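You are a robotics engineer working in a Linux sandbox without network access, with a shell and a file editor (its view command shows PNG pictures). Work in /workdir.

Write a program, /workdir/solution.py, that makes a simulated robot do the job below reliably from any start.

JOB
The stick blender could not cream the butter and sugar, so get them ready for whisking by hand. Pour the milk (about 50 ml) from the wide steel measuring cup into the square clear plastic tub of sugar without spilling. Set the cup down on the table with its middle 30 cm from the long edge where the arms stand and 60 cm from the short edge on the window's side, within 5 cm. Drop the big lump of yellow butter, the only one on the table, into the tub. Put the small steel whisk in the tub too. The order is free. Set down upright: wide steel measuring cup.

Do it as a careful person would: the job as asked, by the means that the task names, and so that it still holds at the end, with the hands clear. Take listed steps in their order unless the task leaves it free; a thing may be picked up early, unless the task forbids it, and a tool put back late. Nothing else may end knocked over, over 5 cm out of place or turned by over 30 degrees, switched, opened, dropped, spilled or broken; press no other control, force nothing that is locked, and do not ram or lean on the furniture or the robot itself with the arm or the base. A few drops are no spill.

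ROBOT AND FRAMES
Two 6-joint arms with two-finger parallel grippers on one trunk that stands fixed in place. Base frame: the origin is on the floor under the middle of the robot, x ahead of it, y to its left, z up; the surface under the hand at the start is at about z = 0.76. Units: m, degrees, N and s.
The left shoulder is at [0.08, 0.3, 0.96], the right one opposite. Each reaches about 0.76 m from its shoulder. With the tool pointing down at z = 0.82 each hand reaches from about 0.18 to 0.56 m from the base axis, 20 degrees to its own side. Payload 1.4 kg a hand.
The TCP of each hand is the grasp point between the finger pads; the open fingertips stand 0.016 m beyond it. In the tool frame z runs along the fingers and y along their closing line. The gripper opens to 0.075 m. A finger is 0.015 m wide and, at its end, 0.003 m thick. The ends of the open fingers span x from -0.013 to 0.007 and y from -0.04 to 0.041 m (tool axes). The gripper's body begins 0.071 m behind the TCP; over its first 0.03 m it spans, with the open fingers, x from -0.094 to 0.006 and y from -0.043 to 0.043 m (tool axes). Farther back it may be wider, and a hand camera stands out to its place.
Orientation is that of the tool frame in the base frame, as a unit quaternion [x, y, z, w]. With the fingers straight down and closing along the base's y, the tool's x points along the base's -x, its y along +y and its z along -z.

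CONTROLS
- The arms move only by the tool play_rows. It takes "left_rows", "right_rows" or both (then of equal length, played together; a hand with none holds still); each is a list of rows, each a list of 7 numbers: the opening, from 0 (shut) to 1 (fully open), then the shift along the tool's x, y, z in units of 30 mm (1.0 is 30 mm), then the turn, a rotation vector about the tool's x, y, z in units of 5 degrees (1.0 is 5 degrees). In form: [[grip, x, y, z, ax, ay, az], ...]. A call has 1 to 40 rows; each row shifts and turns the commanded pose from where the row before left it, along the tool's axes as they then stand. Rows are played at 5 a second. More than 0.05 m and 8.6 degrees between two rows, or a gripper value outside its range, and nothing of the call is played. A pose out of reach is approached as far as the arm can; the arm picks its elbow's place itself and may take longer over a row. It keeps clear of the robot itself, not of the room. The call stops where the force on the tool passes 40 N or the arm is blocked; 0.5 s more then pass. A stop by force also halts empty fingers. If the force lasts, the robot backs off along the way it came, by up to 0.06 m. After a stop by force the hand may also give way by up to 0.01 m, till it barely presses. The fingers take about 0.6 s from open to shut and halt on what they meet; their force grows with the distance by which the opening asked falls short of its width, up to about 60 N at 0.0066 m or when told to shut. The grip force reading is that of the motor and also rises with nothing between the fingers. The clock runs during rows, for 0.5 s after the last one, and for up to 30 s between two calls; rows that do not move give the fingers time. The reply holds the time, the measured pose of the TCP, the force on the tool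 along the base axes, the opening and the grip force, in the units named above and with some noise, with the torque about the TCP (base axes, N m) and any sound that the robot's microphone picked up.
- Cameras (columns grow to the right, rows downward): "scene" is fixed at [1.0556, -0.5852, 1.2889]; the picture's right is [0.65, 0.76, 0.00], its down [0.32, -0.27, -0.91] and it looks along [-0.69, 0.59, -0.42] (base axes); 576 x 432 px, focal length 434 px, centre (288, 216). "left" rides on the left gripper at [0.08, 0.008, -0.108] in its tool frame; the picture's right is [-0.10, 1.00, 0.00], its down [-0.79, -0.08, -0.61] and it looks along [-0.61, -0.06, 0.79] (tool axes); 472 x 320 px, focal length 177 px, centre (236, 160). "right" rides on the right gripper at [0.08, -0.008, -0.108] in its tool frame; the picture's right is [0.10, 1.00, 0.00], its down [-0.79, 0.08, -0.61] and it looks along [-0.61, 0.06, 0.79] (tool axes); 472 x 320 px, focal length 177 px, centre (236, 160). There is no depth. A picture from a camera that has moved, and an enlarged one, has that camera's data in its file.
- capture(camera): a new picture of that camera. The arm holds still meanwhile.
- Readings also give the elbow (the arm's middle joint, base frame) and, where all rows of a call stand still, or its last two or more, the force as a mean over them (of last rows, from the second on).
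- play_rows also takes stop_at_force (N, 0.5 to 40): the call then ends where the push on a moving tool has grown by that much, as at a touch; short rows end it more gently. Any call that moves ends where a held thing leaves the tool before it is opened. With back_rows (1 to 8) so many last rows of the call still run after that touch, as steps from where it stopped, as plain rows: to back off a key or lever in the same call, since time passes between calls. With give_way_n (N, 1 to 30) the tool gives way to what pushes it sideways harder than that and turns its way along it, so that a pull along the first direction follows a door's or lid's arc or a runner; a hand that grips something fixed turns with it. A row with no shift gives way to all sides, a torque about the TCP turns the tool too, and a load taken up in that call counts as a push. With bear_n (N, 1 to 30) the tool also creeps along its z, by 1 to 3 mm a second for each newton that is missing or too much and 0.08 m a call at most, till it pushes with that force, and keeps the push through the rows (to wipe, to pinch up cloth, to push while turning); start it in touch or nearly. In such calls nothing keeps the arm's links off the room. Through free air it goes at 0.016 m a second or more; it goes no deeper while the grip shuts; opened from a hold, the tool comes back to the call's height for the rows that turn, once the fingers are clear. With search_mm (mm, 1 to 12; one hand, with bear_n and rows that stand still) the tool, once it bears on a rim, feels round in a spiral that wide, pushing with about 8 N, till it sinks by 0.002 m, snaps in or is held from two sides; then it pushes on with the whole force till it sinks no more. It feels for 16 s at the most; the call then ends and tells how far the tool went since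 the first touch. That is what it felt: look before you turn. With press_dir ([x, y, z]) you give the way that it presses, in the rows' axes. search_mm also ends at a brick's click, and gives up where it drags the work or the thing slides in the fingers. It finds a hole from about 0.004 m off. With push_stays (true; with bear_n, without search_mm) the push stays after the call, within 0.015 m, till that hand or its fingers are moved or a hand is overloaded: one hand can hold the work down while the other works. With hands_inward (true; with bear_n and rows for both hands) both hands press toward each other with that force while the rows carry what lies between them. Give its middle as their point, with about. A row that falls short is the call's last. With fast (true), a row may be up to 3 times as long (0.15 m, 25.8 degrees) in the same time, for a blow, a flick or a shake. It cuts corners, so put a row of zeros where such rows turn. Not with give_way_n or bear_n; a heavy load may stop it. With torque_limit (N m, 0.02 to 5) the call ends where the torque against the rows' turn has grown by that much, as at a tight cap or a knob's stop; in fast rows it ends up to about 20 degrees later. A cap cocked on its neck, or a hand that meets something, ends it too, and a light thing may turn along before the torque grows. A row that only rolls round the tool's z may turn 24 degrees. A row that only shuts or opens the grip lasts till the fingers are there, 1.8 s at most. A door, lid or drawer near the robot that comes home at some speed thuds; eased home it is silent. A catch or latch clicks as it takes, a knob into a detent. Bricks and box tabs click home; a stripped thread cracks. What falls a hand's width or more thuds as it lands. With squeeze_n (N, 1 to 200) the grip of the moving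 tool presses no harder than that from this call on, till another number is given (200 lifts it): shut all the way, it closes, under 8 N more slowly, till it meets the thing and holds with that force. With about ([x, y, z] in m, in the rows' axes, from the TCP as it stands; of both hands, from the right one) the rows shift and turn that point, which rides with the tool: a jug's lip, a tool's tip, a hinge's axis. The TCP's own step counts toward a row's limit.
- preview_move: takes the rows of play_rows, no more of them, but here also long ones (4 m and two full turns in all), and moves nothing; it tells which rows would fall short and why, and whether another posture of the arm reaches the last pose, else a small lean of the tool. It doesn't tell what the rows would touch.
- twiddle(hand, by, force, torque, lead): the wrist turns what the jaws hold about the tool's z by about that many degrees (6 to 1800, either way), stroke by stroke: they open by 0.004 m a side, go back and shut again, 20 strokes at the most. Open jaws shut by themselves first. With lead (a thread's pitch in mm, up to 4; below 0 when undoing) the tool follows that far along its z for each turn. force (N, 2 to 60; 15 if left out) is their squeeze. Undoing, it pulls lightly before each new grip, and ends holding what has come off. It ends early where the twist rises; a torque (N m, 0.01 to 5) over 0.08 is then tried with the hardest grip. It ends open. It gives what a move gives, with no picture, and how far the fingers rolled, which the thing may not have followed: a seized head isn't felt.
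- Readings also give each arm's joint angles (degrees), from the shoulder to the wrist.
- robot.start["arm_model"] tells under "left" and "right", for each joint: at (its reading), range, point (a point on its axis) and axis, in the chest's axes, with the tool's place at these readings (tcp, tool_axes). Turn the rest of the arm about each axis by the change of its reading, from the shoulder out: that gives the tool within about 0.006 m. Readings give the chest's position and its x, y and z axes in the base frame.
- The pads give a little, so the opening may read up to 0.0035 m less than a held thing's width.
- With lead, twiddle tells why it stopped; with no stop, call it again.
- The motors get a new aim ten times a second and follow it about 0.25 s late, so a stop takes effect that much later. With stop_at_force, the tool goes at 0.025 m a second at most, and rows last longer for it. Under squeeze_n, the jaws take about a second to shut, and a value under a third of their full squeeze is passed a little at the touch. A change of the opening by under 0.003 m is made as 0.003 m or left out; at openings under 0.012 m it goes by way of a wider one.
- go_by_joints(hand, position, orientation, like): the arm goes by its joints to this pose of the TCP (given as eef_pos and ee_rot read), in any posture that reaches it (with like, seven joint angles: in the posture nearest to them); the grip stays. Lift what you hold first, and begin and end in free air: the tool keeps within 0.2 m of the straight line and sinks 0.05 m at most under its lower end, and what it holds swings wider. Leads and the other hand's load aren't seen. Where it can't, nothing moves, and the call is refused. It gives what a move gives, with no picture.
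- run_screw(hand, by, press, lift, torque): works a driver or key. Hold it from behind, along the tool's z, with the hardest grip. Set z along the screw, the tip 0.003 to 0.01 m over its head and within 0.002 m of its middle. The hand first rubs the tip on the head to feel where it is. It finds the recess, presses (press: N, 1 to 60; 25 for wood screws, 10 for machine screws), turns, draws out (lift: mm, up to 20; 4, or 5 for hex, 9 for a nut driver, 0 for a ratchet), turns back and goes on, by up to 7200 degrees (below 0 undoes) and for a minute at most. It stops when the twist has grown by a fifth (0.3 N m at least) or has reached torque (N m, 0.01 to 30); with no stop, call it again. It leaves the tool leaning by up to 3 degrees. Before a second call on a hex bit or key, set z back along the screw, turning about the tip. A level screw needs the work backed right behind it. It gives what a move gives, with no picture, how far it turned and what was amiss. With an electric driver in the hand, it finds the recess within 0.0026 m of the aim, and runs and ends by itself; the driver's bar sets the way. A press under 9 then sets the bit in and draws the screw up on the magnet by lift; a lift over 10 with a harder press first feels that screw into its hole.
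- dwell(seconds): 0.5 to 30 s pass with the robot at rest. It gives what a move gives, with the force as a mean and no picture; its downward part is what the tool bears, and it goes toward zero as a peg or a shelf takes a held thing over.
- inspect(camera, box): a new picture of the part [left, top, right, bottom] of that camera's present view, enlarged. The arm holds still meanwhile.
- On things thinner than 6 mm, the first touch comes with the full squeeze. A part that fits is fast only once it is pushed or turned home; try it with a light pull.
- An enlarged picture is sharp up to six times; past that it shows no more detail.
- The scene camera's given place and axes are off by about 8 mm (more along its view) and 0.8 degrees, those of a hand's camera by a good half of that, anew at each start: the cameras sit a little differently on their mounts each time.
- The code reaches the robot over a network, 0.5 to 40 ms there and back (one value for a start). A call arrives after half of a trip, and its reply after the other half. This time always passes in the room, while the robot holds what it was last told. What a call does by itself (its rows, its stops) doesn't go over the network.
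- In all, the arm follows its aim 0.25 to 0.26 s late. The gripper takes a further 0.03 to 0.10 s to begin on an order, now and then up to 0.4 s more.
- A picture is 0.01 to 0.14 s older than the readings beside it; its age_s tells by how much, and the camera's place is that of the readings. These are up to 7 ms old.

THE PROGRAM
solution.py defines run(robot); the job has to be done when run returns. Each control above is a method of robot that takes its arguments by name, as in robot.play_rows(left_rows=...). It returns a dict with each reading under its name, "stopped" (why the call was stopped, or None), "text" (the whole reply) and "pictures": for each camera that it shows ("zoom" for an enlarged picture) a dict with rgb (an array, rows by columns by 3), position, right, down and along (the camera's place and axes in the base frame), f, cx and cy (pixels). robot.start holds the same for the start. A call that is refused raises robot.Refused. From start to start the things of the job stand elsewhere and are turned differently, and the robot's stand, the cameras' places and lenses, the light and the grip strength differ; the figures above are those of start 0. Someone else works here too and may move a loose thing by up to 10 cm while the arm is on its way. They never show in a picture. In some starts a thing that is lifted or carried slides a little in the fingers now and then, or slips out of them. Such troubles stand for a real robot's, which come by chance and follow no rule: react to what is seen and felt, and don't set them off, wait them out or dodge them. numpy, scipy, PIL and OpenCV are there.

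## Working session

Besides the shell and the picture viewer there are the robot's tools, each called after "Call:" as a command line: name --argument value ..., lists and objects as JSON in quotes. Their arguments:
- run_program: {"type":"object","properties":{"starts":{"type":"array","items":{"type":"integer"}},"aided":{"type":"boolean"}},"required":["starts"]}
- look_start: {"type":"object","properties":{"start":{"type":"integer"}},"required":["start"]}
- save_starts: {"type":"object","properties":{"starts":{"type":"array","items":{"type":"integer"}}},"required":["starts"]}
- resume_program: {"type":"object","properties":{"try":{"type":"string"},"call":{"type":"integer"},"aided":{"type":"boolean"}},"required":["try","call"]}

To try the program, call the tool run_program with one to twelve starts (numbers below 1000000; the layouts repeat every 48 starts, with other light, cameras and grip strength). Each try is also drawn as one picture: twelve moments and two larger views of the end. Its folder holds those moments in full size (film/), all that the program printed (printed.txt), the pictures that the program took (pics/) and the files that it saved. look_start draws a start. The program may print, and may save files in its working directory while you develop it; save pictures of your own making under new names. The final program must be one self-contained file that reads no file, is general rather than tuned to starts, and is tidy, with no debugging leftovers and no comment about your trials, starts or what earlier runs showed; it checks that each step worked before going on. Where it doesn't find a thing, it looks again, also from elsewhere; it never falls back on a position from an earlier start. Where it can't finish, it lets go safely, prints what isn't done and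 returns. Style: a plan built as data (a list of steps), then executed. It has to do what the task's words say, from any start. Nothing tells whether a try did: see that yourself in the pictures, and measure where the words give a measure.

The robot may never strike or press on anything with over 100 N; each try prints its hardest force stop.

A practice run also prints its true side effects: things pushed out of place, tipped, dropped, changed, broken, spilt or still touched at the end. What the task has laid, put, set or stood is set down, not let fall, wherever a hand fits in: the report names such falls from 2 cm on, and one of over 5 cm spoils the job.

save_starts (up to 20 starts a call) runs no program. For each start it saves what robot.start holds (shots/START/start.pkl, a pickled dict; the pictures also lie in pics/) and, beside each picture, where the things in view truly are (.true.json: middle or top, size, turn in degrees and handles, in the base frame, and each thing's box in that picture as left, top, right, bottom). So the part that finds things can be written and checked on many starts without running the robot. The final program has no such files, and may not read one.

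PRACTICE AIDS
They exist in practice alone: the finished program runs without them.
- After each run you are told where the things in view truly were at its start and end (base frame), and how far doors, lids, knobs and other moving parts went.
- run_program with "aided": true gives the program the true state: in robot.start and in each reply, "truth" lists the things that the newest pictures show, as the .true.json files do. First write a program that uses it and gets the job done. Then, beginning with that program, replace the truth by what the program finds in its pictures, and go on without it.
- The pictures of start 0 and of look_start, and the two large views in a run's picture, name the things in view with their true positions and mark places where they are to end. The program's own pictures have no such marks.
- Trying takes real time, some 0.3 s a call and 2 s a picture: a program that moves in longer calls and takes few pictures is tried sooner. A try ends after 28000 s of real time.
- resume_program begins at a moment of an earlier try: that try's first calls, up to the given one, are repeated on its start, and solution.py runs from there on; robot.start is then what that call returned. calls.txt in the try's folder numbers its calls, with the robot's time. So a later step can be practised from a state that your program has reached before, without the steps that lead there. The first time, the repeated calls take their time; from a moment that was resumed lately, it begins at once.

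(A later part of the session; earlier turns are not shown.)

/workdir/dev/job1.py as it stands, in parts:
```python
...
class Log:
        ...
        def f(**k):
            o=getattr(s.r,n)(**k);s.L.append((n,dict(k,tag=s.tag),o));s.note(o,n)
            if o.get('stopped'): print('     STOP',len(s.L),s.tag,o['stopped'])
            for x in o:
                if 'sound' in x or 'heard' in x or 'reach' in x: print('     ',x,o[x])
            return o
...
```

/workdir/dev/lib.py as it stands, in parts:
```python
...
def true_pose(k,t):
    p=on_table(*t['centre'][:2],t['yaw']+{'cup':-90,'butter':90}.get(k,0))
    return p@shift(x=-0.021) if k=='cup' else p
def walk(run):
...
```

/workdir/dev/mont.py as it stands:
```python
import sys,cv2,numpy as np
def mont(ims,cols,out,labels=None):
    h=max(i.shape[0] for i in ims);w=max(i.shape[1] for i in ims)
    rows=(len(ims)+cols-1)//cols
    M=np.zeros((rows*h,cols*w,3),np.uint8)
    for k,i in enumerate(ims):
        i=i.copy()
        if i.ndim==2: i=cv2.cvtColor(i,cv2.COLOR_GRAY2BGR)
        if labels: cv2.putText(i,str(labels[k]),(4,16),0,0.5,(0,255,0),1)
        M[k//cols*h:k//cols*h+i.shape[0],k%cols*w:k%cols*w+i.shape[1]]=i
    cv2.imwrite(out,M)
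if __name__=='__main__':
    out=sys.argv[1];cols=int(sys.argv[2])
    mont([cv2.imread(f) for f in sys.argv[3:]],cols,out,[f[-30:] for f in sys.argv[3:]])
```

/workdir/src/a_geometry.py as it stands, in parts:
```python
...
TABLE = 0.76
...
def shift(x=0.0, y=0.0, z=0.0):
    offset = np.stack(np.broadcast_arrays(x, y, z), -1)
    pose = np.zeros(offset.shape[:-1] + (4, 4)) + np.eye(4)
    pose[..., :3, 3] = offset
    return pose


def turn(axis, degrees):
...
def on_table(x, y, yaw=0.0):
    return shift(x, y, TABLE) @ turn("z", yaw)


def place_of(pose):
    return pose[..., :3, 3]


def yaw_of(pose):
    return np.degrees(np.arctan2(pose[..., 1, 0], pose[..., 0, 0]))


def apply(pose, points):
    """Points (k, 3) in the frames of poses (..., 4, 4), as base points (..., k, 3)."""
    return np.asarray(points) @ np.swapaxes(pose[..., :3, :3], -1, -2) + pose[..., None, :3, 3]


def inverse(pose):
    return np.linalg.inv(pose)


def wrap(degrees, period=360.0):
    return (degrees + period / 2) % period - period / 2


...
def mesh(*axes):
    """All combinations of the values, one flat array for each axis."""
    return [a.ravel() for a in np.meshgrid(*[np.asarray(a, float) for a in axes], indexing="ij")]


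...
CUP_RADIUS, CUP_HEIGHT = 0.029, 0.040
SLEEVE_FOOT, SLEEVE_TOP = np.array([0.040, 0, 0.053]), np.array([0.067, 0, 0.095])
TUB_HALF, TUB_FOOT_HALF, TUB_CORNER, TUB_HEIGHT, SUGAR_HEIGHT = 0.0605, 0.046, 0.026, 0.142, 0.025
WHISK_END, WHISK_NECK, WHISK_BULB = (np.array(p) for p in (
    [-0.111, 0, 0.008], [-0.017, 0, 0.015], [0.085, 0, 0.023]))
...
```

View /workdir/v/a.png

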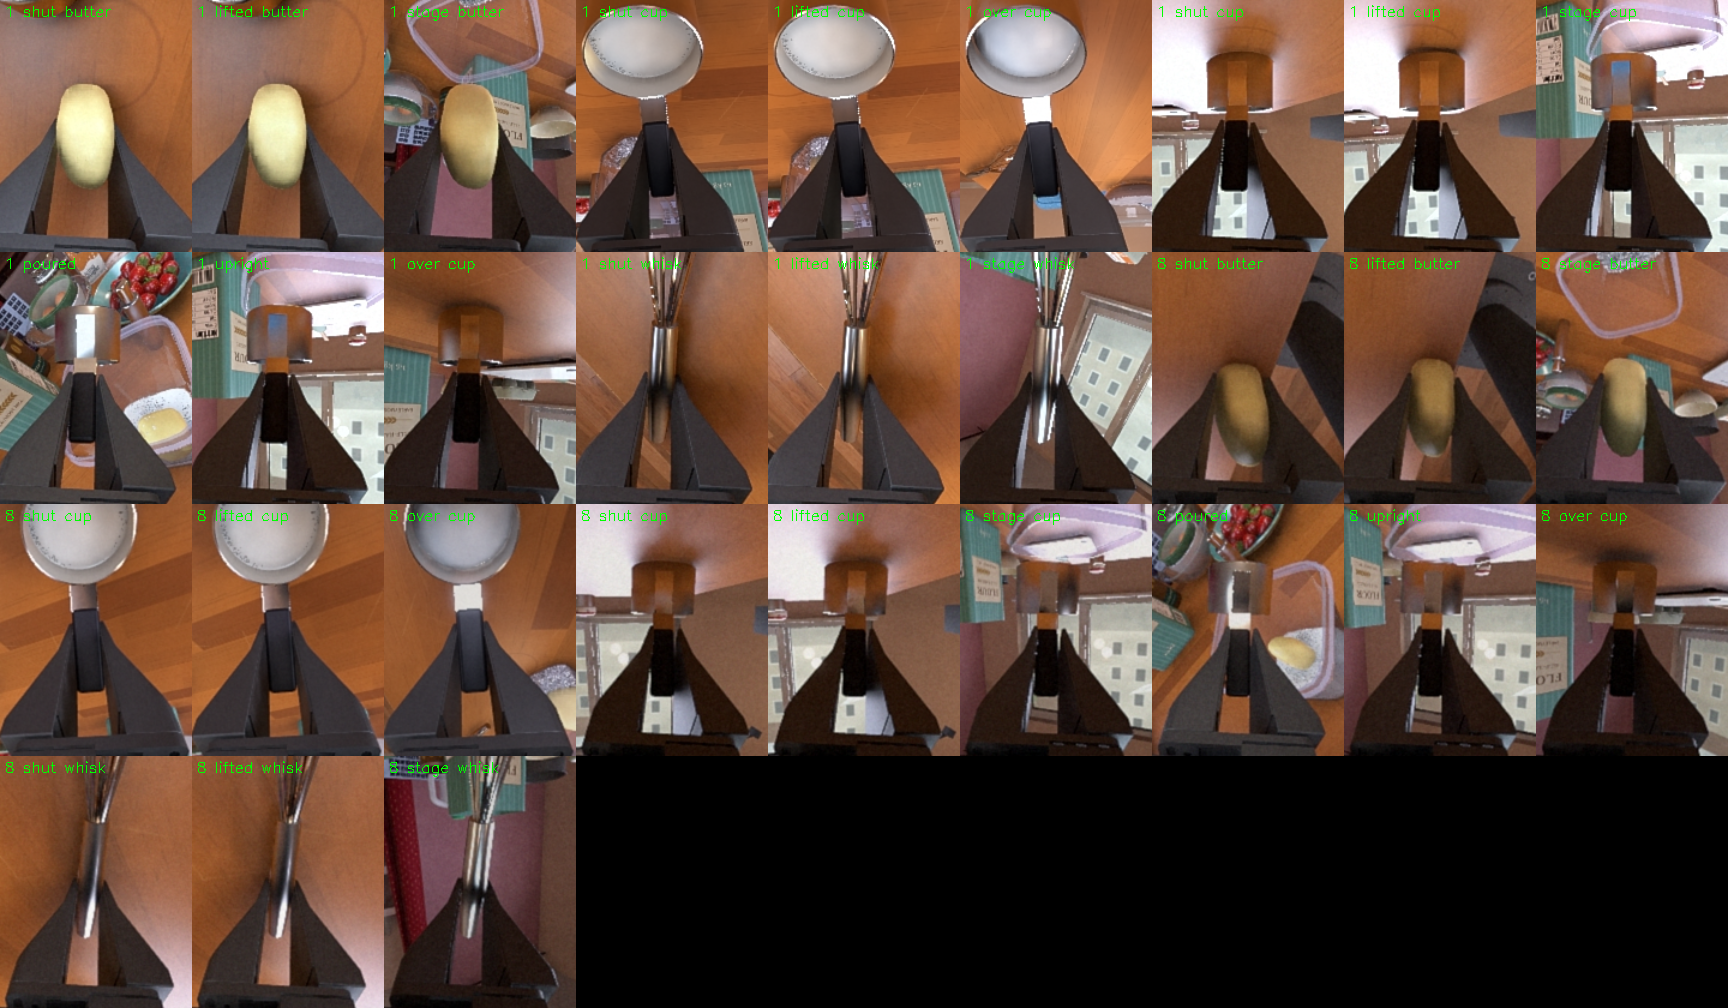

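```bash
cd /workdir; cat > dev/t10.py <<'E'
from lib import *
ims=[];lab=[]
for run in ['runs/006_start0']+sorted(glob.glob('runs/007_*')):
    for i,n,k,o,S in walk(run):
        if n=='inspect' and re.match(sys.argv[1],k['camera']+' '+k.get('tag','')):
            im=o['pictures']['zoom']['rgb'][...,::-1];ims.append(cv2.resize(im,(int(sys.argv[3]),int(sys.argv[3])*im.shape[0]//im.shape[1]),interpolation=cv2.INTER_AREA));lab.append(f"{run[-1]} {i}")
mont(ims,int(sys.argv[2]),'v/a.png',lab)
E
python dev/t10.py ".* look (cup|whisk)" 6 310
```

```text
(no output)
```

View /workdir/v/a.png

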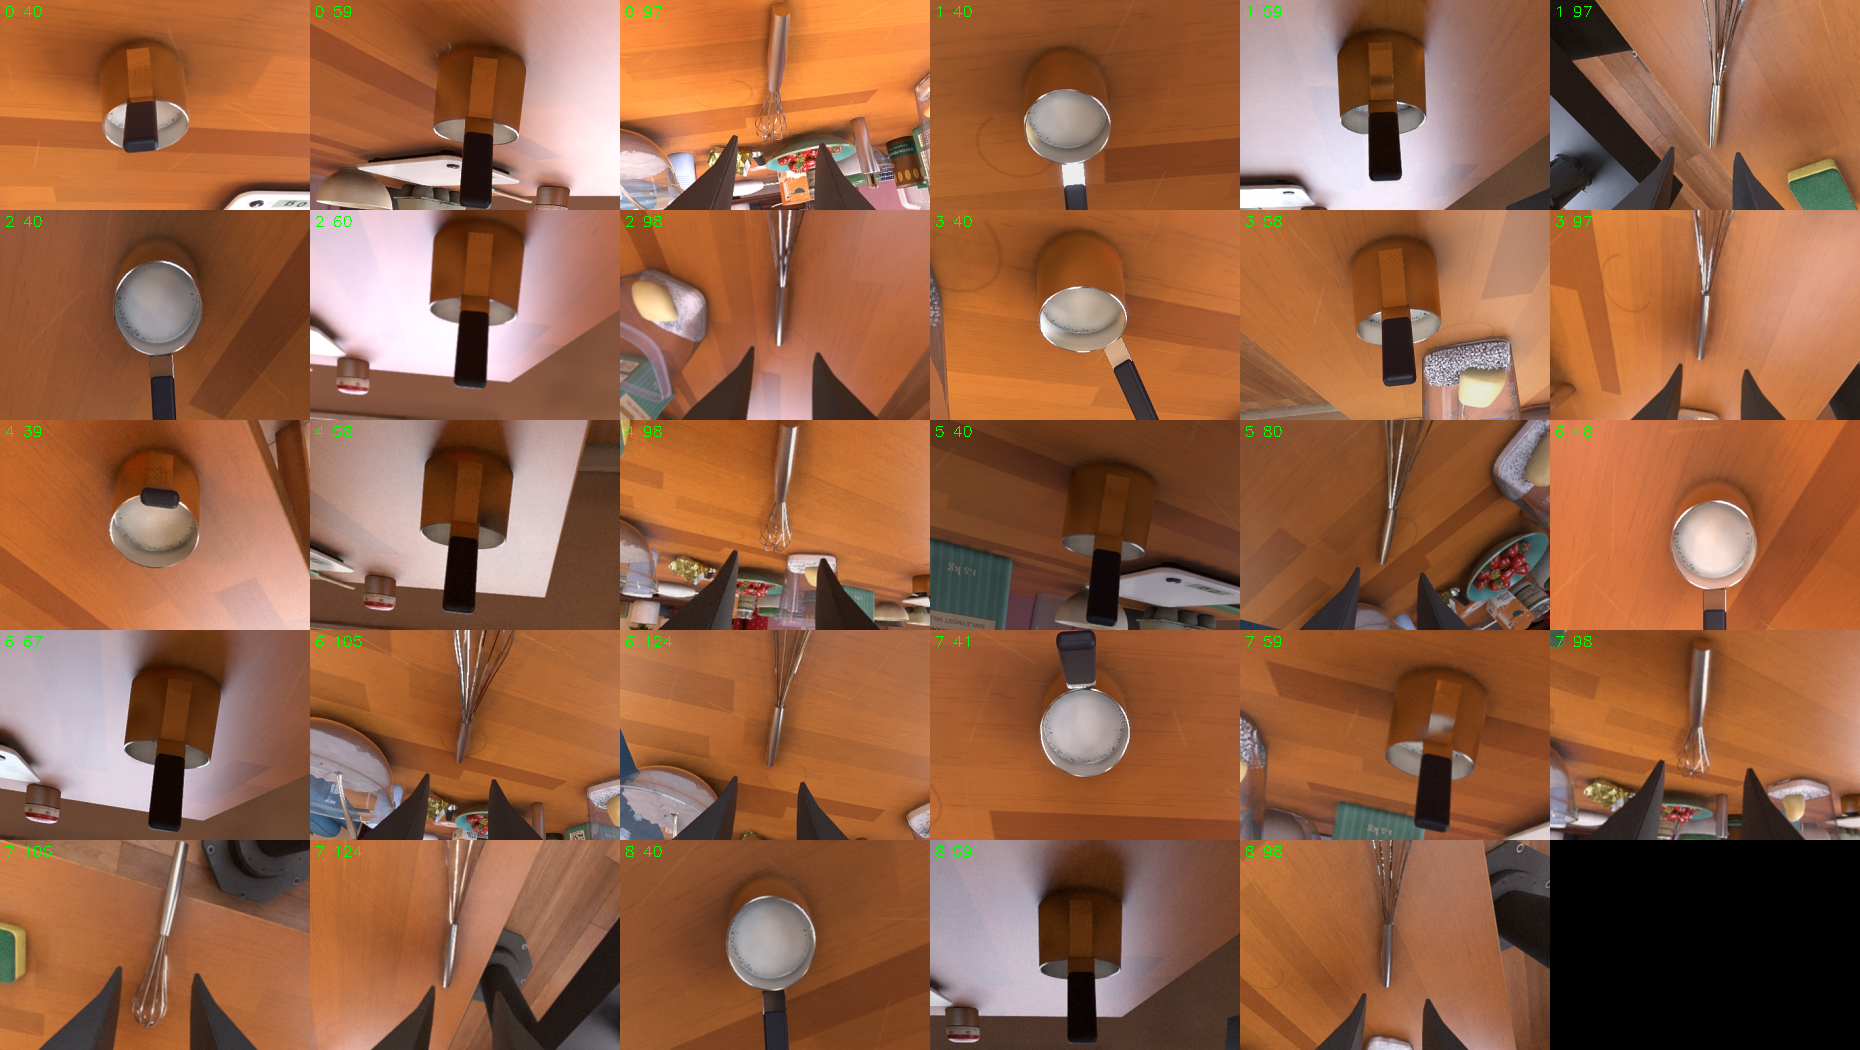

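```bash
cd /workdir
cat > dev/t11.py <<'E'
from lib import *
ims=[];lab=[]
for run in ['runs/006_start0']+sorted(glob.glob('runs/007_*'))[:7]:
    for i,n,k,o,S in walk(run):
        if (n=='capture' and k['camera']!='scene' and (i in(4,12) or k['tag'] in('stage butter','stage cup'))) or (n=='inspect' and k['tag'] in ('drop','end')):
            p=list(o['pictures'].values())[0];d=np.array(S['T']['tub']['centre'])-p['position'];z=d@p['along'];u=p['cx']+p['f']*(d@p['right'])/z;v=p['cy']+p['f']*(d@p['down'])/z;s=p['f']*0.13/z
            if 'stage' in k['tag']: u,v,s=236,70,80
            M=np.array([[115/s,0,115-115/s*u],[0,115/s,115-115/s*v]]);ims.append(cv2.warpAffine(p['rgb'][...,::-1],M,(230,230),flags=cv2.INTER_CUBIC));lab.append(f"{run[-1]} {i}")
mont(ims,8,'v/a.png',lab)
E
python dev/t11.py
```

```text
(no output)
```

View /workdir/v/a.png

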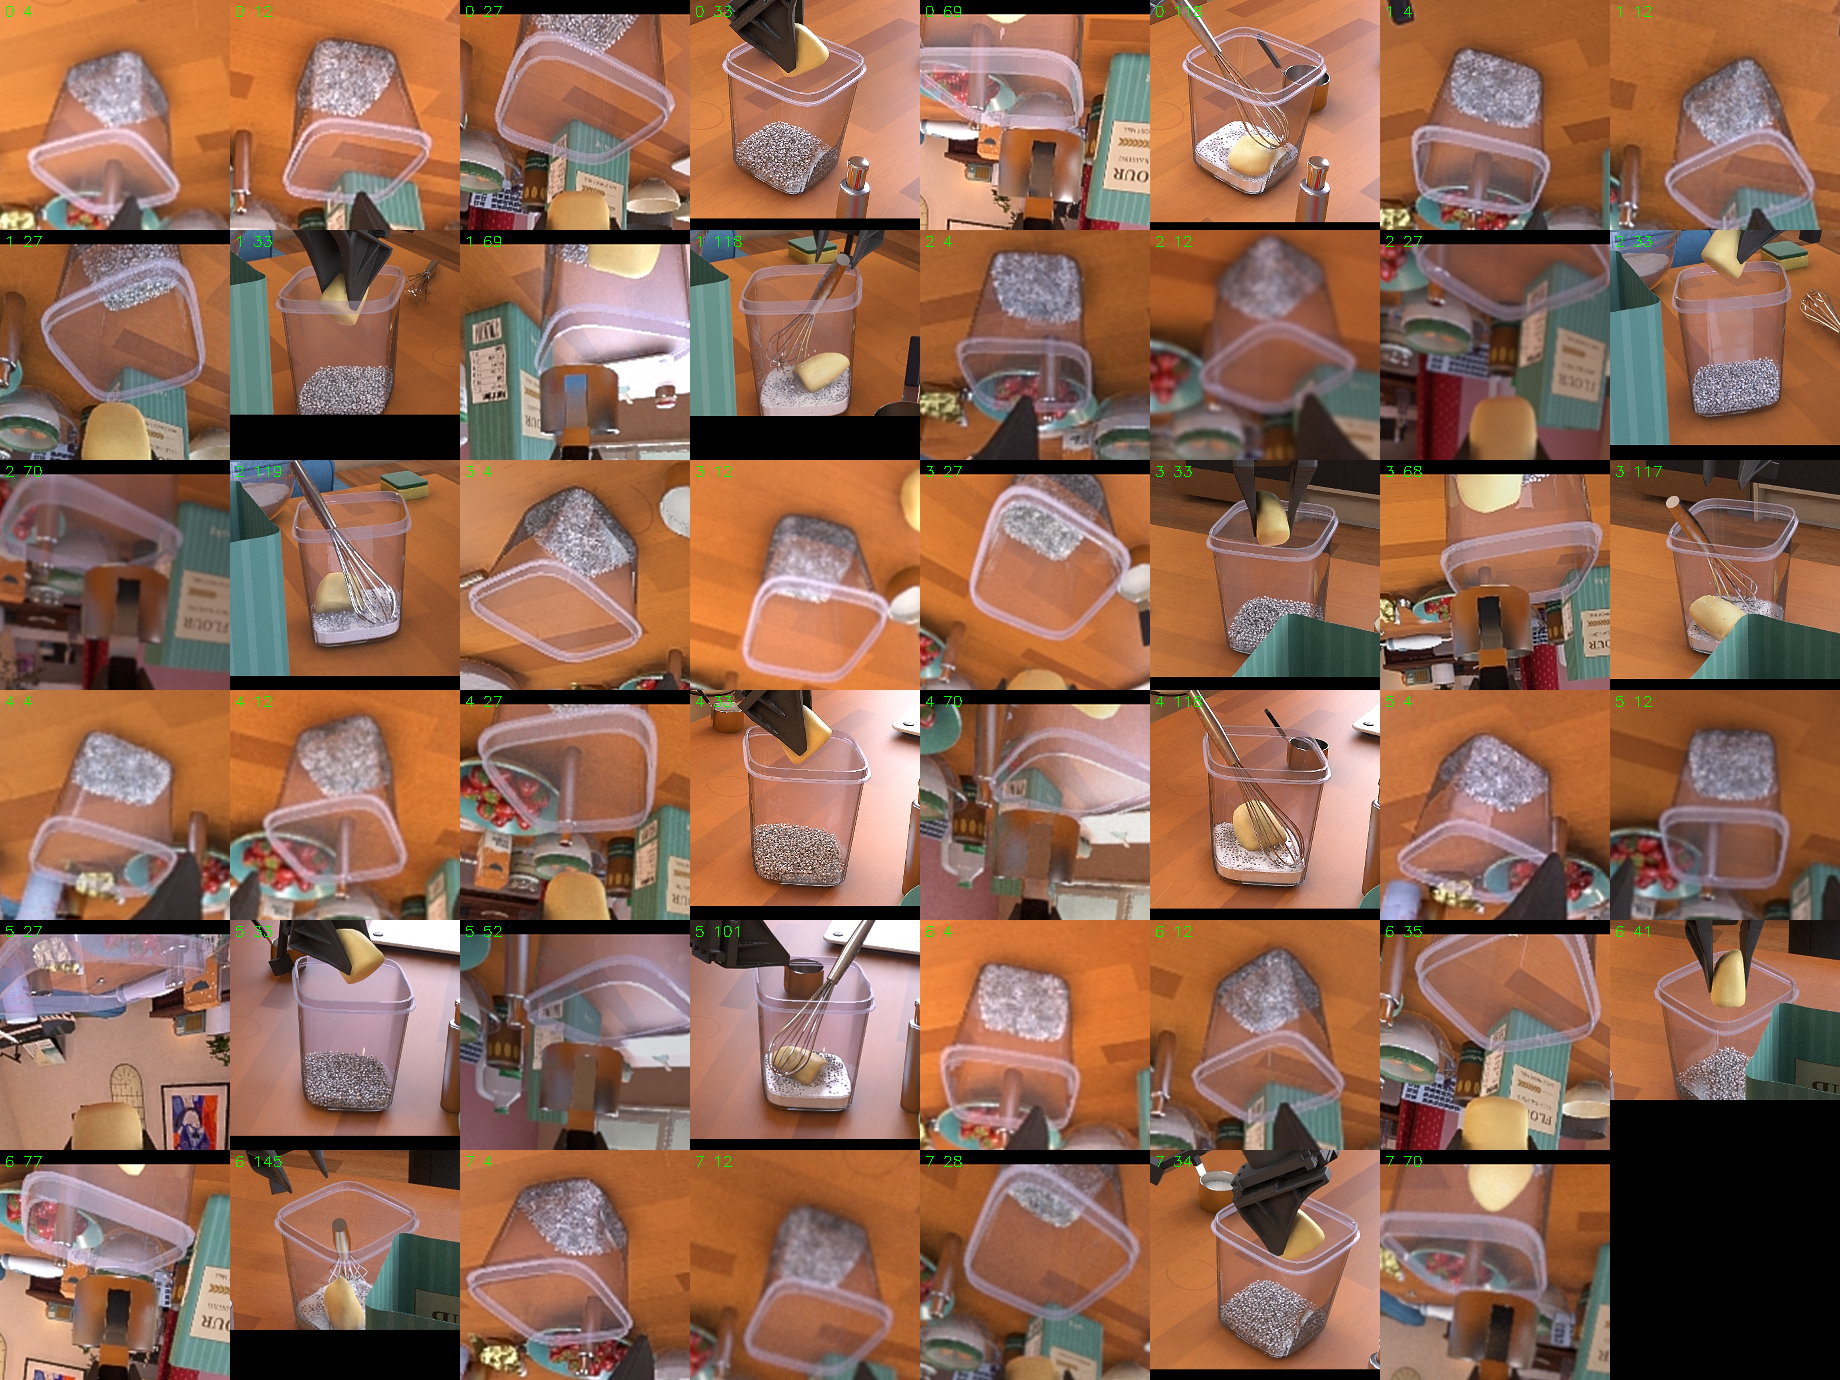

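```bash
cd /workdir; cat > src/b_seeing.py <<'E'


# ---------------------------------------------------------------- seeing
# A thing is found by laying its outline and colours over a picture at many poses.

Sighting = namedtuple("Sighting", "pose score distance")
Part = namedtuple("Part", "cue weight points along", defaults=[None])


def blurred(image, sigma):
    return cv2.GaussianBlur(image, (0, 0), sigma)


def ramp(values, zero, one):
    return np.clip((values - zero) / (one - zero), 0, 1)


def unit(vectors):
    return vectors / (np.linalg.norm(vectors, axis=-1, keepdims=True) + 1e-9)


class View:
    """A picture with its camera; covers are point sets whose hulls block the view."""

    def __init__(self, picture, covers=()):
        self.rgb = picture["rgb"].astype(np.float32)
        self.eye = np.array(picture["position"], float)
        self.camera = shift(*self.eye)
        self.camera[:3, :3] = Rotation.from_matrix(np.array([picture[k] for k in ("right", "down", "along")]).T).as_matrix()
        self.focal, self.centre = picture["f"], np.array([picture["cx"], picture["cy"]]) - 0.5
        self.size = np.array(self.rgb.shape[1::-1])
        self.free = np.ones(self.rgb.shape[:2], np.float32)
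        for points in covers:
            pixels, depth = self.project(points)
            if depth.min() > 0.005:
                cv2.fillConvexPoly(self.free, cv2.convexHull(pixels.astype(np.int32)), 0)
        red, green, blue = np.moveaxis(blurred(self.rgb, 0.8) + 4, -1, 0)
        self.warmth = (red - blue) / np.maximum(red, blue)
        self.hue = (green - blue) / np.maximum(red - blue, 1)
        self.brightness = np.maximum(red, blue)
        self.cached = {}

    def project(self, points):
        local = (points - self.eye) @ self.camera[:3, :3]
        return self.centre + self.focal * local[..., :2] / np.maximum(local[..., 2:], 1e-3), local[..., 2]

    def sample(self, image, pixels):
        """An image's values at pixels (..., 2); zero outside."""
        flat = pixels.reshape(-1, 2).astype(np.float32)
        grid = np.resize(flat, (len(flat) // 1000 + 1, 1000, 2))
        values = cv2.remap(image, grid, None, cv2.INTER_LINEAR).reshape(-1, *image.shape[2:])
        return values[:len(flat)].reshape(pixels.shape[:-1] + image.shape[2:])

    def at(self, image, points):
        return self.sample(image, self.project(points)[0])

    def cue(self, name, level):
        """A map of one kind of evidence, at a coarseness of 2**level pixels."""
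        if (name, level) not in self.cached:
            self.cached[name, level] = self.compute(name, 2.0**level).astype(np.float32)
        return self.cached[name, level]

    def compute(self, name, scale):
        if name == "slopes":
            smooth = blurred(np.log(self.rgb + 20), 0.5 + 0.5 * scale)
            dy, dx = np.gradient(smooth, axis=(0, 1))
            tensor = np.stack([(dy * dy - dx * dx).mean(-1), -2 * (dx * dy).mean(-1), (dx * dx + dy * dy).mean(-1)], -1)
            return tensor * (0.5 + 0.5 * scale) ** 2
        if name in ("edge", "busy"):
            tensor = blurred(self.cue("slopes", int(scale > 2)), 0.7 * scale)
            energy = (tensor[..., 2] + blurred(tensor[..., 2], 2 * scale)) / 2
            if name == "busy":
                return tensor[..., 2] / (tensor[..., 2] + 0.04**2)
            return tensor[..., :2] / (energy[..., None] + 0.025**2)
        if name == "film":
            blue = np.log(self.rgb[..., 2] + 20)
            ridge = blurred(blue, 0.5 + 0.4 * scale) - blurred(blue, 3 + 3 * scale)
            return np.tanh(ridge / 0.15)
        plain = {
            "yellow": lambda: ramp(self.hue, 0.53, 0.62) * ramp(self.hue, 1.2, 1.05) * ramp(self.warmth, 0.1, 0.2),
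            "pale": lambda: ramp(np.abs(self.warmth), 0.42, 0.22) * ramp(self.brightness, 45, 75) * ramp(self.hue, 4, 2),
            "dark": lambda: ramp(self.brightness, 110, 70) * ramp(self.warmth * self.brightness, 45, 20),
        }[name]()
        return blurred(plain, 0.5 * scale)


def ring(radius, height, count):
    """Points on a level circle, and its directions there."""
    x, y = np.moveaxis(turn("z", np.arange(count) * 360 / count)[:, :3, :2], -1, 0)
    return radius * x + [0, 0, height], y


def rounded_square(half, height, count):
    """Points on the tub's wall at a height, and its directions there."""
    angle = np.radians(np.arange(count) * 360 / count + 4)
    rays = np.stack([np.cos(angle), np.sin(angle), 0 * angle], -1)
    points = half * rays / (np.abs(rays) ** 5).sum(-1, keepdims=True) ** 0.2
    return points + [0, 0, height], np.cross([0, 0, 1], rays * np.abs(rays) ** 3)


def flanks(eye, centres, along, offsets):
    """Points beside an axis as each eye (n, 3) sees it: (n, 2k, 3)."""
    sideways = unit(np.cross(along, centres - eye[:, None])) * np.reshape(offsets, (-1, 1))
    return np.concatenate([centres + sideways, centres - sideways], 1)


def cup_parts(eye):
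    up, handle = np.array([0, 0, 1.0]), unit(SLEEVE_TOP - SLEEVE_FOOT)
    sleeve = np.linspace(SLEEVE_FOOT, SLEEVE_TOP, 7)[1:-1]
    across = np.array([0, 1.0, 0])
    ends = np.array([p + y * across for p in (SLEEVE_FOOT, SLEEVE_TOP) for y in (-0.003, 0.003)])
    return [Part("edge", 0.9, *ring(CUP_RADIUS, CUP_HEIGHT, 24)),
            Part("edge", 0.2, flanks(eye, np.outer([0.008, 0.018, 0.028], up), up, CUP_RADIUS), up),
            Part("edge", 0.5, np.concatenate([sleeve + 0.007 * across, sleeve - 0.007 * across]), handle),
            Part("edge", 0.15, ends, across),
            Part("dark", 0.8, sleeve),
            Part("dark", -0.5, flanks(eye, sleeve, handle, 0.015)),
            Part("pale", 0.6, ring(0.019, CUP_HEIGHT, 10)[0]),
            Part("pale", -0.4, ring(0.04, CUP_HEIGHT, 12)[0])]


def whisk_parts(eye):
    axis = unit(WHISK_BULB - WHISK_END)
    handle = np.linspace(WHISK_END, WHISK_NECK, 10)[1:-1]
    wires = np.linspace(WHISK_NECK, WHISK_BULB, 8)[1:]
    spread = np.linspace(0.004, 0.022, 8)[1:]
    fan = np.concatenate([flanks(eye, wires, axis, share * spread) for share in (0.9, 0.35)], 1)
    around = [flanks(eye, handle[::2], axis, 0.02), flanks(eye, wires, axis, spread + 0.012),
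              flanks(eye, np.array([WHISK_END - 0.012 * axis, WHISK_BULB + 0.04 * axis]), axis, 0.004)]
    tip = flanks(eye, WHISK_BULB + np.outer([0.024, 0.018], axis), axis, [0.005, 0.014])
    return [Part("edge", 0.9, flanks(eye, handle, axis, 0.007), axis),
            Part("edge", 1.1, fan, fan - (WHISK_NECK - 0.02 * axis)),
            Part("busy", 0.3, tip),
            Part("edge", 0.15, WHISK_END + np.outer([-0.003, 0.003], [0, 1, 0]), np.array([0, 1.0, 0])),
            Part("busy", -0.7, np.concatenate(around[:2], 1)),
            Part("busy", -0.3, around[2])]


def butter_parts(eye):
    middle, half = np.array([0, 0, 0.028]), np.array([0.030, 0.019, 0.031])
    ray = unit((middle - eye) / half)[:, None]
    first = unit(np.cross(ray, [0.01, 0.02, 1]))
    cos, sin = ring(1, 0, 16)[0].T[:2, :, None]
    outline, along = (cos * first + sin * np.cross(ray, first)) * half, (cos * np.cross(ray, first) - sin * first) * half
    return [Part("yellow", 1.4, middle + np.concatenate([0.8 * outline, 0.35 * outline[:, ::4]], 1)),
            Part("yellow", -1.0, middle + 1.25 * outline),
            Part("edge", 0.6, middle + outline, along),
            Part("busy", -0.5, middle + 0.35 * outline[:, ::4])]


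def tub_parts(eye):
    return [Part("edge", 0.5, *rounded_square(TUB_HALF, 0.130, 32)),
            Part("edge", 0.5, *rounded_square(0.057, TUB_HEIGHT, 32)),
            Part("film", 1.0, rounded_square(0.058, 0.135, 32)[0]),
            Part("pale", 0.6, np.concatenate([rounded_square(0.036, z, 12)[0] for z in (0.008, 0.022)])),
            Part("pale", -0.3, rounded_square(0.068, 0.0, 12)[0])]


# The parts, the period of the turn, and a cue and point that any true pose must show.
LOOKS = {"cup": (cup_parts, 360, "pale", (0, 0, 0.04)), "whisk": (whisk_parts, 360, "busy", tuple(WHISK_BULB)),
         "butter": (butter_parts, 180, "yellow", (0, 0, 0.028)), "tub": (tub_parts, 90, "pale", (0, 0, 0.02))}


def agreement(view, name, poses, tolerance):
    """How well a thing at each of the poses agrees with a picture."""
    local = (inverse(view.camera) @ poses).astype(np.float32)
    eye = inverse(local)[:, :3, 3]
    depth = max(np.median(local[:, 2, 3]), 0.08)
    level = int(np.clip(np.round(np.log2(tolerance * view.focal / depth)), 0, 4))
    total = 0.0
    for part in LOOKS[name][0](eye):
        points = apply(local, part.points.astype(np.float32))
        flat = points[..., :2] / np.maximum(points[..., 2:], 1e-3)
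        pixels = view.centre + view.focal * flat
        seen, values = view.sample(view.free, pixels), view.sample(view.cue(part.cue, level), pixels)
        if part.along is not None:
            along = np.atleast_2d(part.along).astype(np.float32) @ np.swapaxes(local[:, :3, :3], 1, 2)
            dx, dy = np.moveaxis(along[..., :2] - flat * along[..., 2:], -1, 0)
            values = (values[..., 0] * (dx * dx - dy * dy) + values[..., 1] * 2 * dx * dy) / (dx * dx + dy * dy + 1e-12)
        total = total + part.weight * (values * seen).sum(-1) / np.maximum(seen.sum(-1), 0.6 * seen.shape[-1])
    return total


def refine(view, name, pose, spread, rng):
    """The best pose near a given one. It may slide along the line of sight, as the camera's aim is not exact."""
    ray = place_of(pose @ shift(*LOOKS[name][3])) - view.eye
    slack = 0.006 + 0.035 * np.hypot(*ray[:2])
    first, second = np.linalg.svd(ray[None])[2][1:]
    mean, scatter = np.zeros(4), np.diag([spread, spread, 0.04 * np.linalg.norm(ray), 1000 * spread]) ** 2
    for tolerance in np.geomspace(spread, 0.0012, 9):
        trials = np.vstack([mean, rng.multivariate_normal(mean, scatter, 160)])
        poses = shift(*(trials[:, :3] @ [first, second, unit(ray)]).T) @ pose @ turn("z", trials[:, 3])
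        scores = agreement(view, name, poses, tolerance) - 0.03 * ((poses[:, 2, 3] - TABLE) / slack) ** 2
        best = np.argsort(-scores)[:16]
        scatter = 0.35 * scatter + 0.65 * np.cov(trials[best].T)
        mean = trials[best[:6]].mean(0)
    return Sighting(poses[best[0]], scores[best[0]], np.linalg.norm(ray))


def search(view, name, x, y, yaws=None, count=4):
    """Sightings of a thing among the places (x, y), best first."""
    _, period, cue, anchor = LOOKS[name]
    anchors = np.stack([x, y, 0 * x + TABLE + anchor[2]], -1)
    promise = view.at(view.cue(cue, 1) * view.free, anchors)
    likely = np.argsort(-promise)[:min(1500, (promise > 0.2).sum())]
    if not len(likely):
        return []
    k, yaw = mesh(likely, np.arange(0, period, 10) if yaws is None else yaws)
    poses = on_table(x[k.astype(int)], y[k.astype(int)], yaw) @ shift(x=-anchor[0])
    scores = np.concatenate([agreement(view, name, chunk, 0.005) for chunk in np.array_split(poses, len(poses) // 3000 + 1)])
    rng, found = np.random.default_rng(0), []
    for _ in range(count):
        best = poses[np.argmax(scores)]
        found.append(refine(view, name, best, 0.005, rng))
        same = np.linalg.norm(place_of(poses) - place_of(best), axis=-1) < 0.025
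        scores[same & (np.abs(wrap(yaw_of(poses) - yaw_of(best), period)) < period / 9)] = -9
    return sorted(found, key=lambda sighting: -sighting.score)


def gripper_covers(tool, width):
    """The outlines of a hand's fingers and body, as point sets."""
    def box(*sections):
        return np.array([(x, y, z) for xs, ys, z in sections for x in xs for y in ys])

    half = width / 2
    fingers = [box(((-0.012, 0.007), (s * half, s * (half + 0.004)), 0.018),
                   ((-0.094, 0.008), (s * half, s * (half + 0.028)), -0.06)) for s in (1, -1)]
    body = box(((-0.094, 0.008), (-0.05, 0.05), -0.055), ((-0.094, 0.008), (-0.05, 0.05), -0.1))
    return [apply(tool, points) for points in fingers + [body]]
E
cat >> dev/lib.py <<'E'
RUNS=['runs/006_start0']+sorted(glob.glob('runs/007_*'))
def view_of(k,o,S):
    p=list(o['pictures'].values())[0];c=k['camera']
    return View(p,gripper_covers(S['tool'][c],S['width'][c]) if c!='scene' else ())
def draw(v,name,pose,im=None,z=1):
    if im is None: im=cv2.resize((v.rgb[...,::-1]*(0.6+0.4*v.free[...,None])).astype('u1'),None,fx=z,fy=z,interpolation=cv2.INTER_CUBIC)
    if pose is None: return im
    eye=apply(inverse(pose),[v.eye])
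    for p in LOOKS[name][0](eye):
        uv=v.project(apply(pose,p.points).reshape(-1,3))[0]
        col=(0,255,0) if p.cue=='edge' else (255,0,0) if p.weight>0 else (0,0,255)
        for u in uv: cv2.circle(im,tuple(np.clip((u+0.5)*z,-999,9999).astype(int).tolist()),1,col,-1)
    return im
def perr(name,pose,t):
    T=true_pose(name,t);return np.r_[(place_of(pose)-place_of(T))*1000,wrap(yaw_of(pose)-yaw_of(T),LOOKS[name][1])]
E
cat > dev/t12.py <<'E'
from lib import *
import time
x,y=mesh(np.arange(0.2,0.8,0.007),np.arange(-0.6,0.5,0.007))
ims=[];lab=[]
for run in RUNS[:int(sys.argv[1])]:
    for i,n,k,o,S in walk(run):
        if n=='capture' and k['tag'] in('survey',):
            v=view_of(k,o,S);im=draw(v,'cup',None);out=[]
            for name in LOOKS:
                t=time.time();F=search(v,name,x,y);t=time.time()-t
                if not F: out.append(f'{name[0]} -');continue
                e=perr(name,F[0].pose,S['T'][name]);ok=np.hypot(*e[:2])<50
                fp=max([f.score for f in F if np.hypot(*perr(name,f.pose,S['T'][name])[:2])>50]+[-1])
                out.append(f"{name[0]} {F[0].score:.2f}/{fp:.2f} "+(f"({e[0]:.0f},{e[1]:.0f},{e[2]:.0f},{e[3]:.0f})" if ok else 'X')+f' {t:.1f}s');draw(v,name,F[0].pose,im)
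            print(run[-1],i,' | '.join(out));ims.append(im)
mont(ims[:12],4,'v/a.png')
E
python dev/t12.py 3
```

```text
0 2 c 2.52/-1.00 (0,-9,20,-7) 0.3s | w 1.73/1.73 X 0.4s | b 1.50/-1.00 (-5,7,29,9) 0.0s | t 1.46/1.46 X 0.1s
0 4 c 1.44/1.44 X 0.3s | w 1.97/1.95 (-2,18,34,-7) 0.4s | b 0.91/-1.00 (22,-8,-7,3) 0.1s | t 2.20/1.63 (-3,3,21,-4) 0.1s
0 10 c 2.25/-1.00 (-3,13,0,2) 0.3s | w 1.46/1.46 X 0.4s | b 1.43/-1.00 (1,9,2,77) 0.1s | t 1.71/1.71 X 0.2s
0 12 c 2.38/1.43 (-2,4,1,15) 0.3s | w 1.79/1.63 (-19,-0,-8,-0) 0.4s | b 0.87/-1.00 (10,18,-20,-48) 0.1s | t 2.24/-1.00 (-16,-8,19,-1) 0.1s
1 2 c 3.22/-1.00 (10,-14,4,-2) 0.4s | w 1.82/1.82 X 0.4s | b 1.80/-1.00 (-11,14,32,12) 0.1s | t 1.60/1.60 X 0.1s
1 4 c 2.59/1.70 (16,-15,-5,-2) 0.4s | w 1.61/1.61 X 0.4s | b 1.90/-1.00 (4,12,25,16) 0.1s | t 2.40/1.81 (-8,2,24,-3) 0.1s
1 10 c 2.96/-1.00 (2,17,24,4) 0.3s | w 2.07/1.69 (26,11,-3,2) 0.4s | b 1.54/-1.00 (17,26,13,61) 0.1s | t 1.30/1.30 X 0.1s
1 12 c 2.35/1.48 (16,16,0,4) 0.4s | w 1.82/1.82 X 0.4s | b 1.47/-1.00 (31,17,-10,-9) 0.0s | t 2.03/1.54 (-9,9,38,4) 0.2s
2 2 c 2.96/-1.00 (-12,5,4,-3) 0.4s | w 1.77/1.77 X 0.5s | b 1.72/-1.00 (-25,13,-6,1) 0.1s | t 1.47/1.47 X 0.1s
2 4 c 1.70/1.70 X 0.3s | w 1.44/1.44 X 0.4s | b 1.62/-1.00 (-11,13,-13,-7) 0.1s | t 2.11/1.53 (-20,11,-2,3) 0.1s
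2 10 c 2.19/1.28 (-27,3,-7,-0) 0.4s | w 2.10/2.10 X 0.4s | b 1.50/-1.00 (-15,5,-3,25) 0.1s | t 1.65/1.65 X 0.1s
2 12 c 2.59/1.43 (-27,-10,-7,5) 0.4s | w 1.50/1.50 X 0.4s | b 0.62/0.62 X 0.0s | t 2.13/-1.00 (-27,-6,-7,2) 0.1s
```

View /workdir/v/a.png

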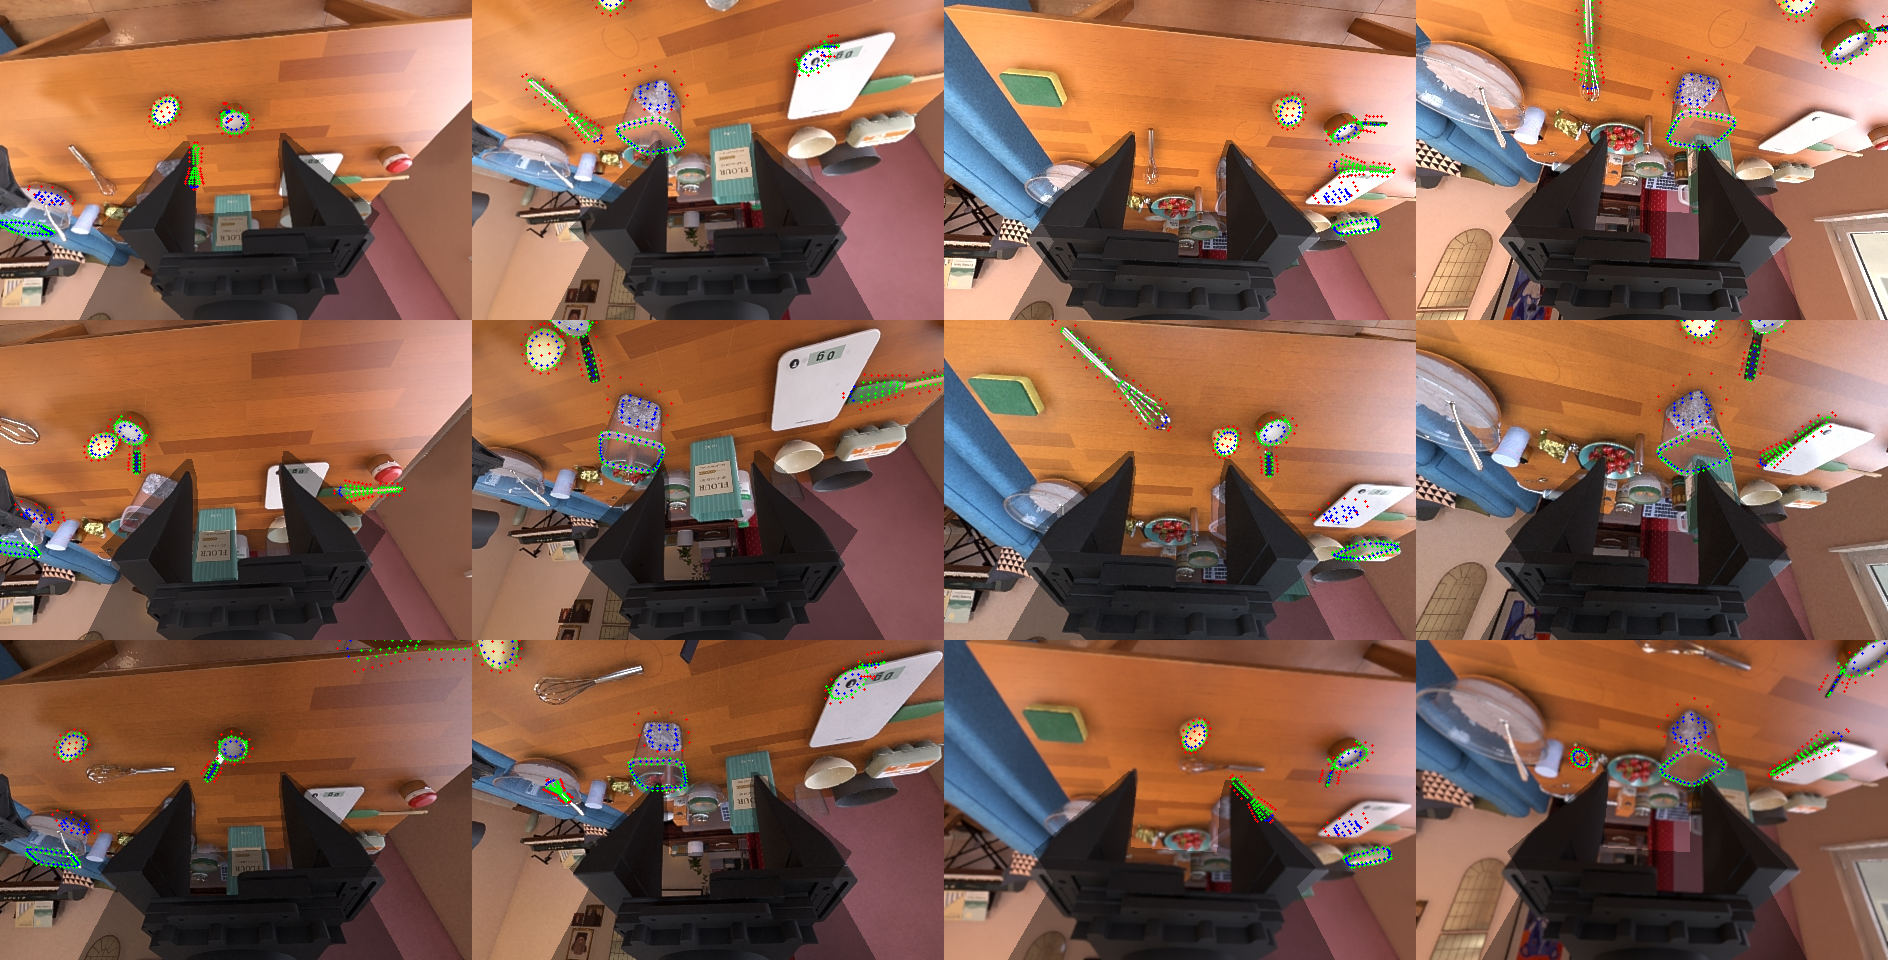

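```bash
cd /workdir; cat > dev/regall.py <<'E'
import lib,os,sys,pickle,re,numpy as np,cv2
cv2.setNumThreads(1)
import reg2
for run in sys.argv[1:]:
    if os.path.exists(run+'/cams.pkl'): continue
    C={}
    for i,n,k,o,S in lib.walk(run):
        if n=='capture' and k['camera']!='scene' and re.match('survey|edge|park|look|near|left',k['tag']):
            p=o['pictures'][k['camera']]
            try: C[i]=reg2.best(p,np.r_[S['corner'],0.76],reg2.M,reg2.W)
            except Exception as e: pass
    pickle.dump(C,open(run+'/cams.pkl','wb'))
E
(OMP_NUM_THREADS=1 python dev/regall.py runs/006_start0 runs/007_start[1-4] >/dev/null 2>&1 &) ; OMP_NUM_THREADS=1 timeout 550 python dev/regall.py runs/007_start[5-8] 2>&1 | tail -3; ls runs/*/cams.pkl
```

```text
runs/006_start0/cams.pkl
runs/007_start1/cams.pkl
runs/007_start2/cams.pkl
runs/007_start3/cams.pkl
runs/007_start5/cams.pkl
runs/007_start6/cams.pkl
runs/007_start7/cams.pkl
runs/007_start8/cams.pkl
```

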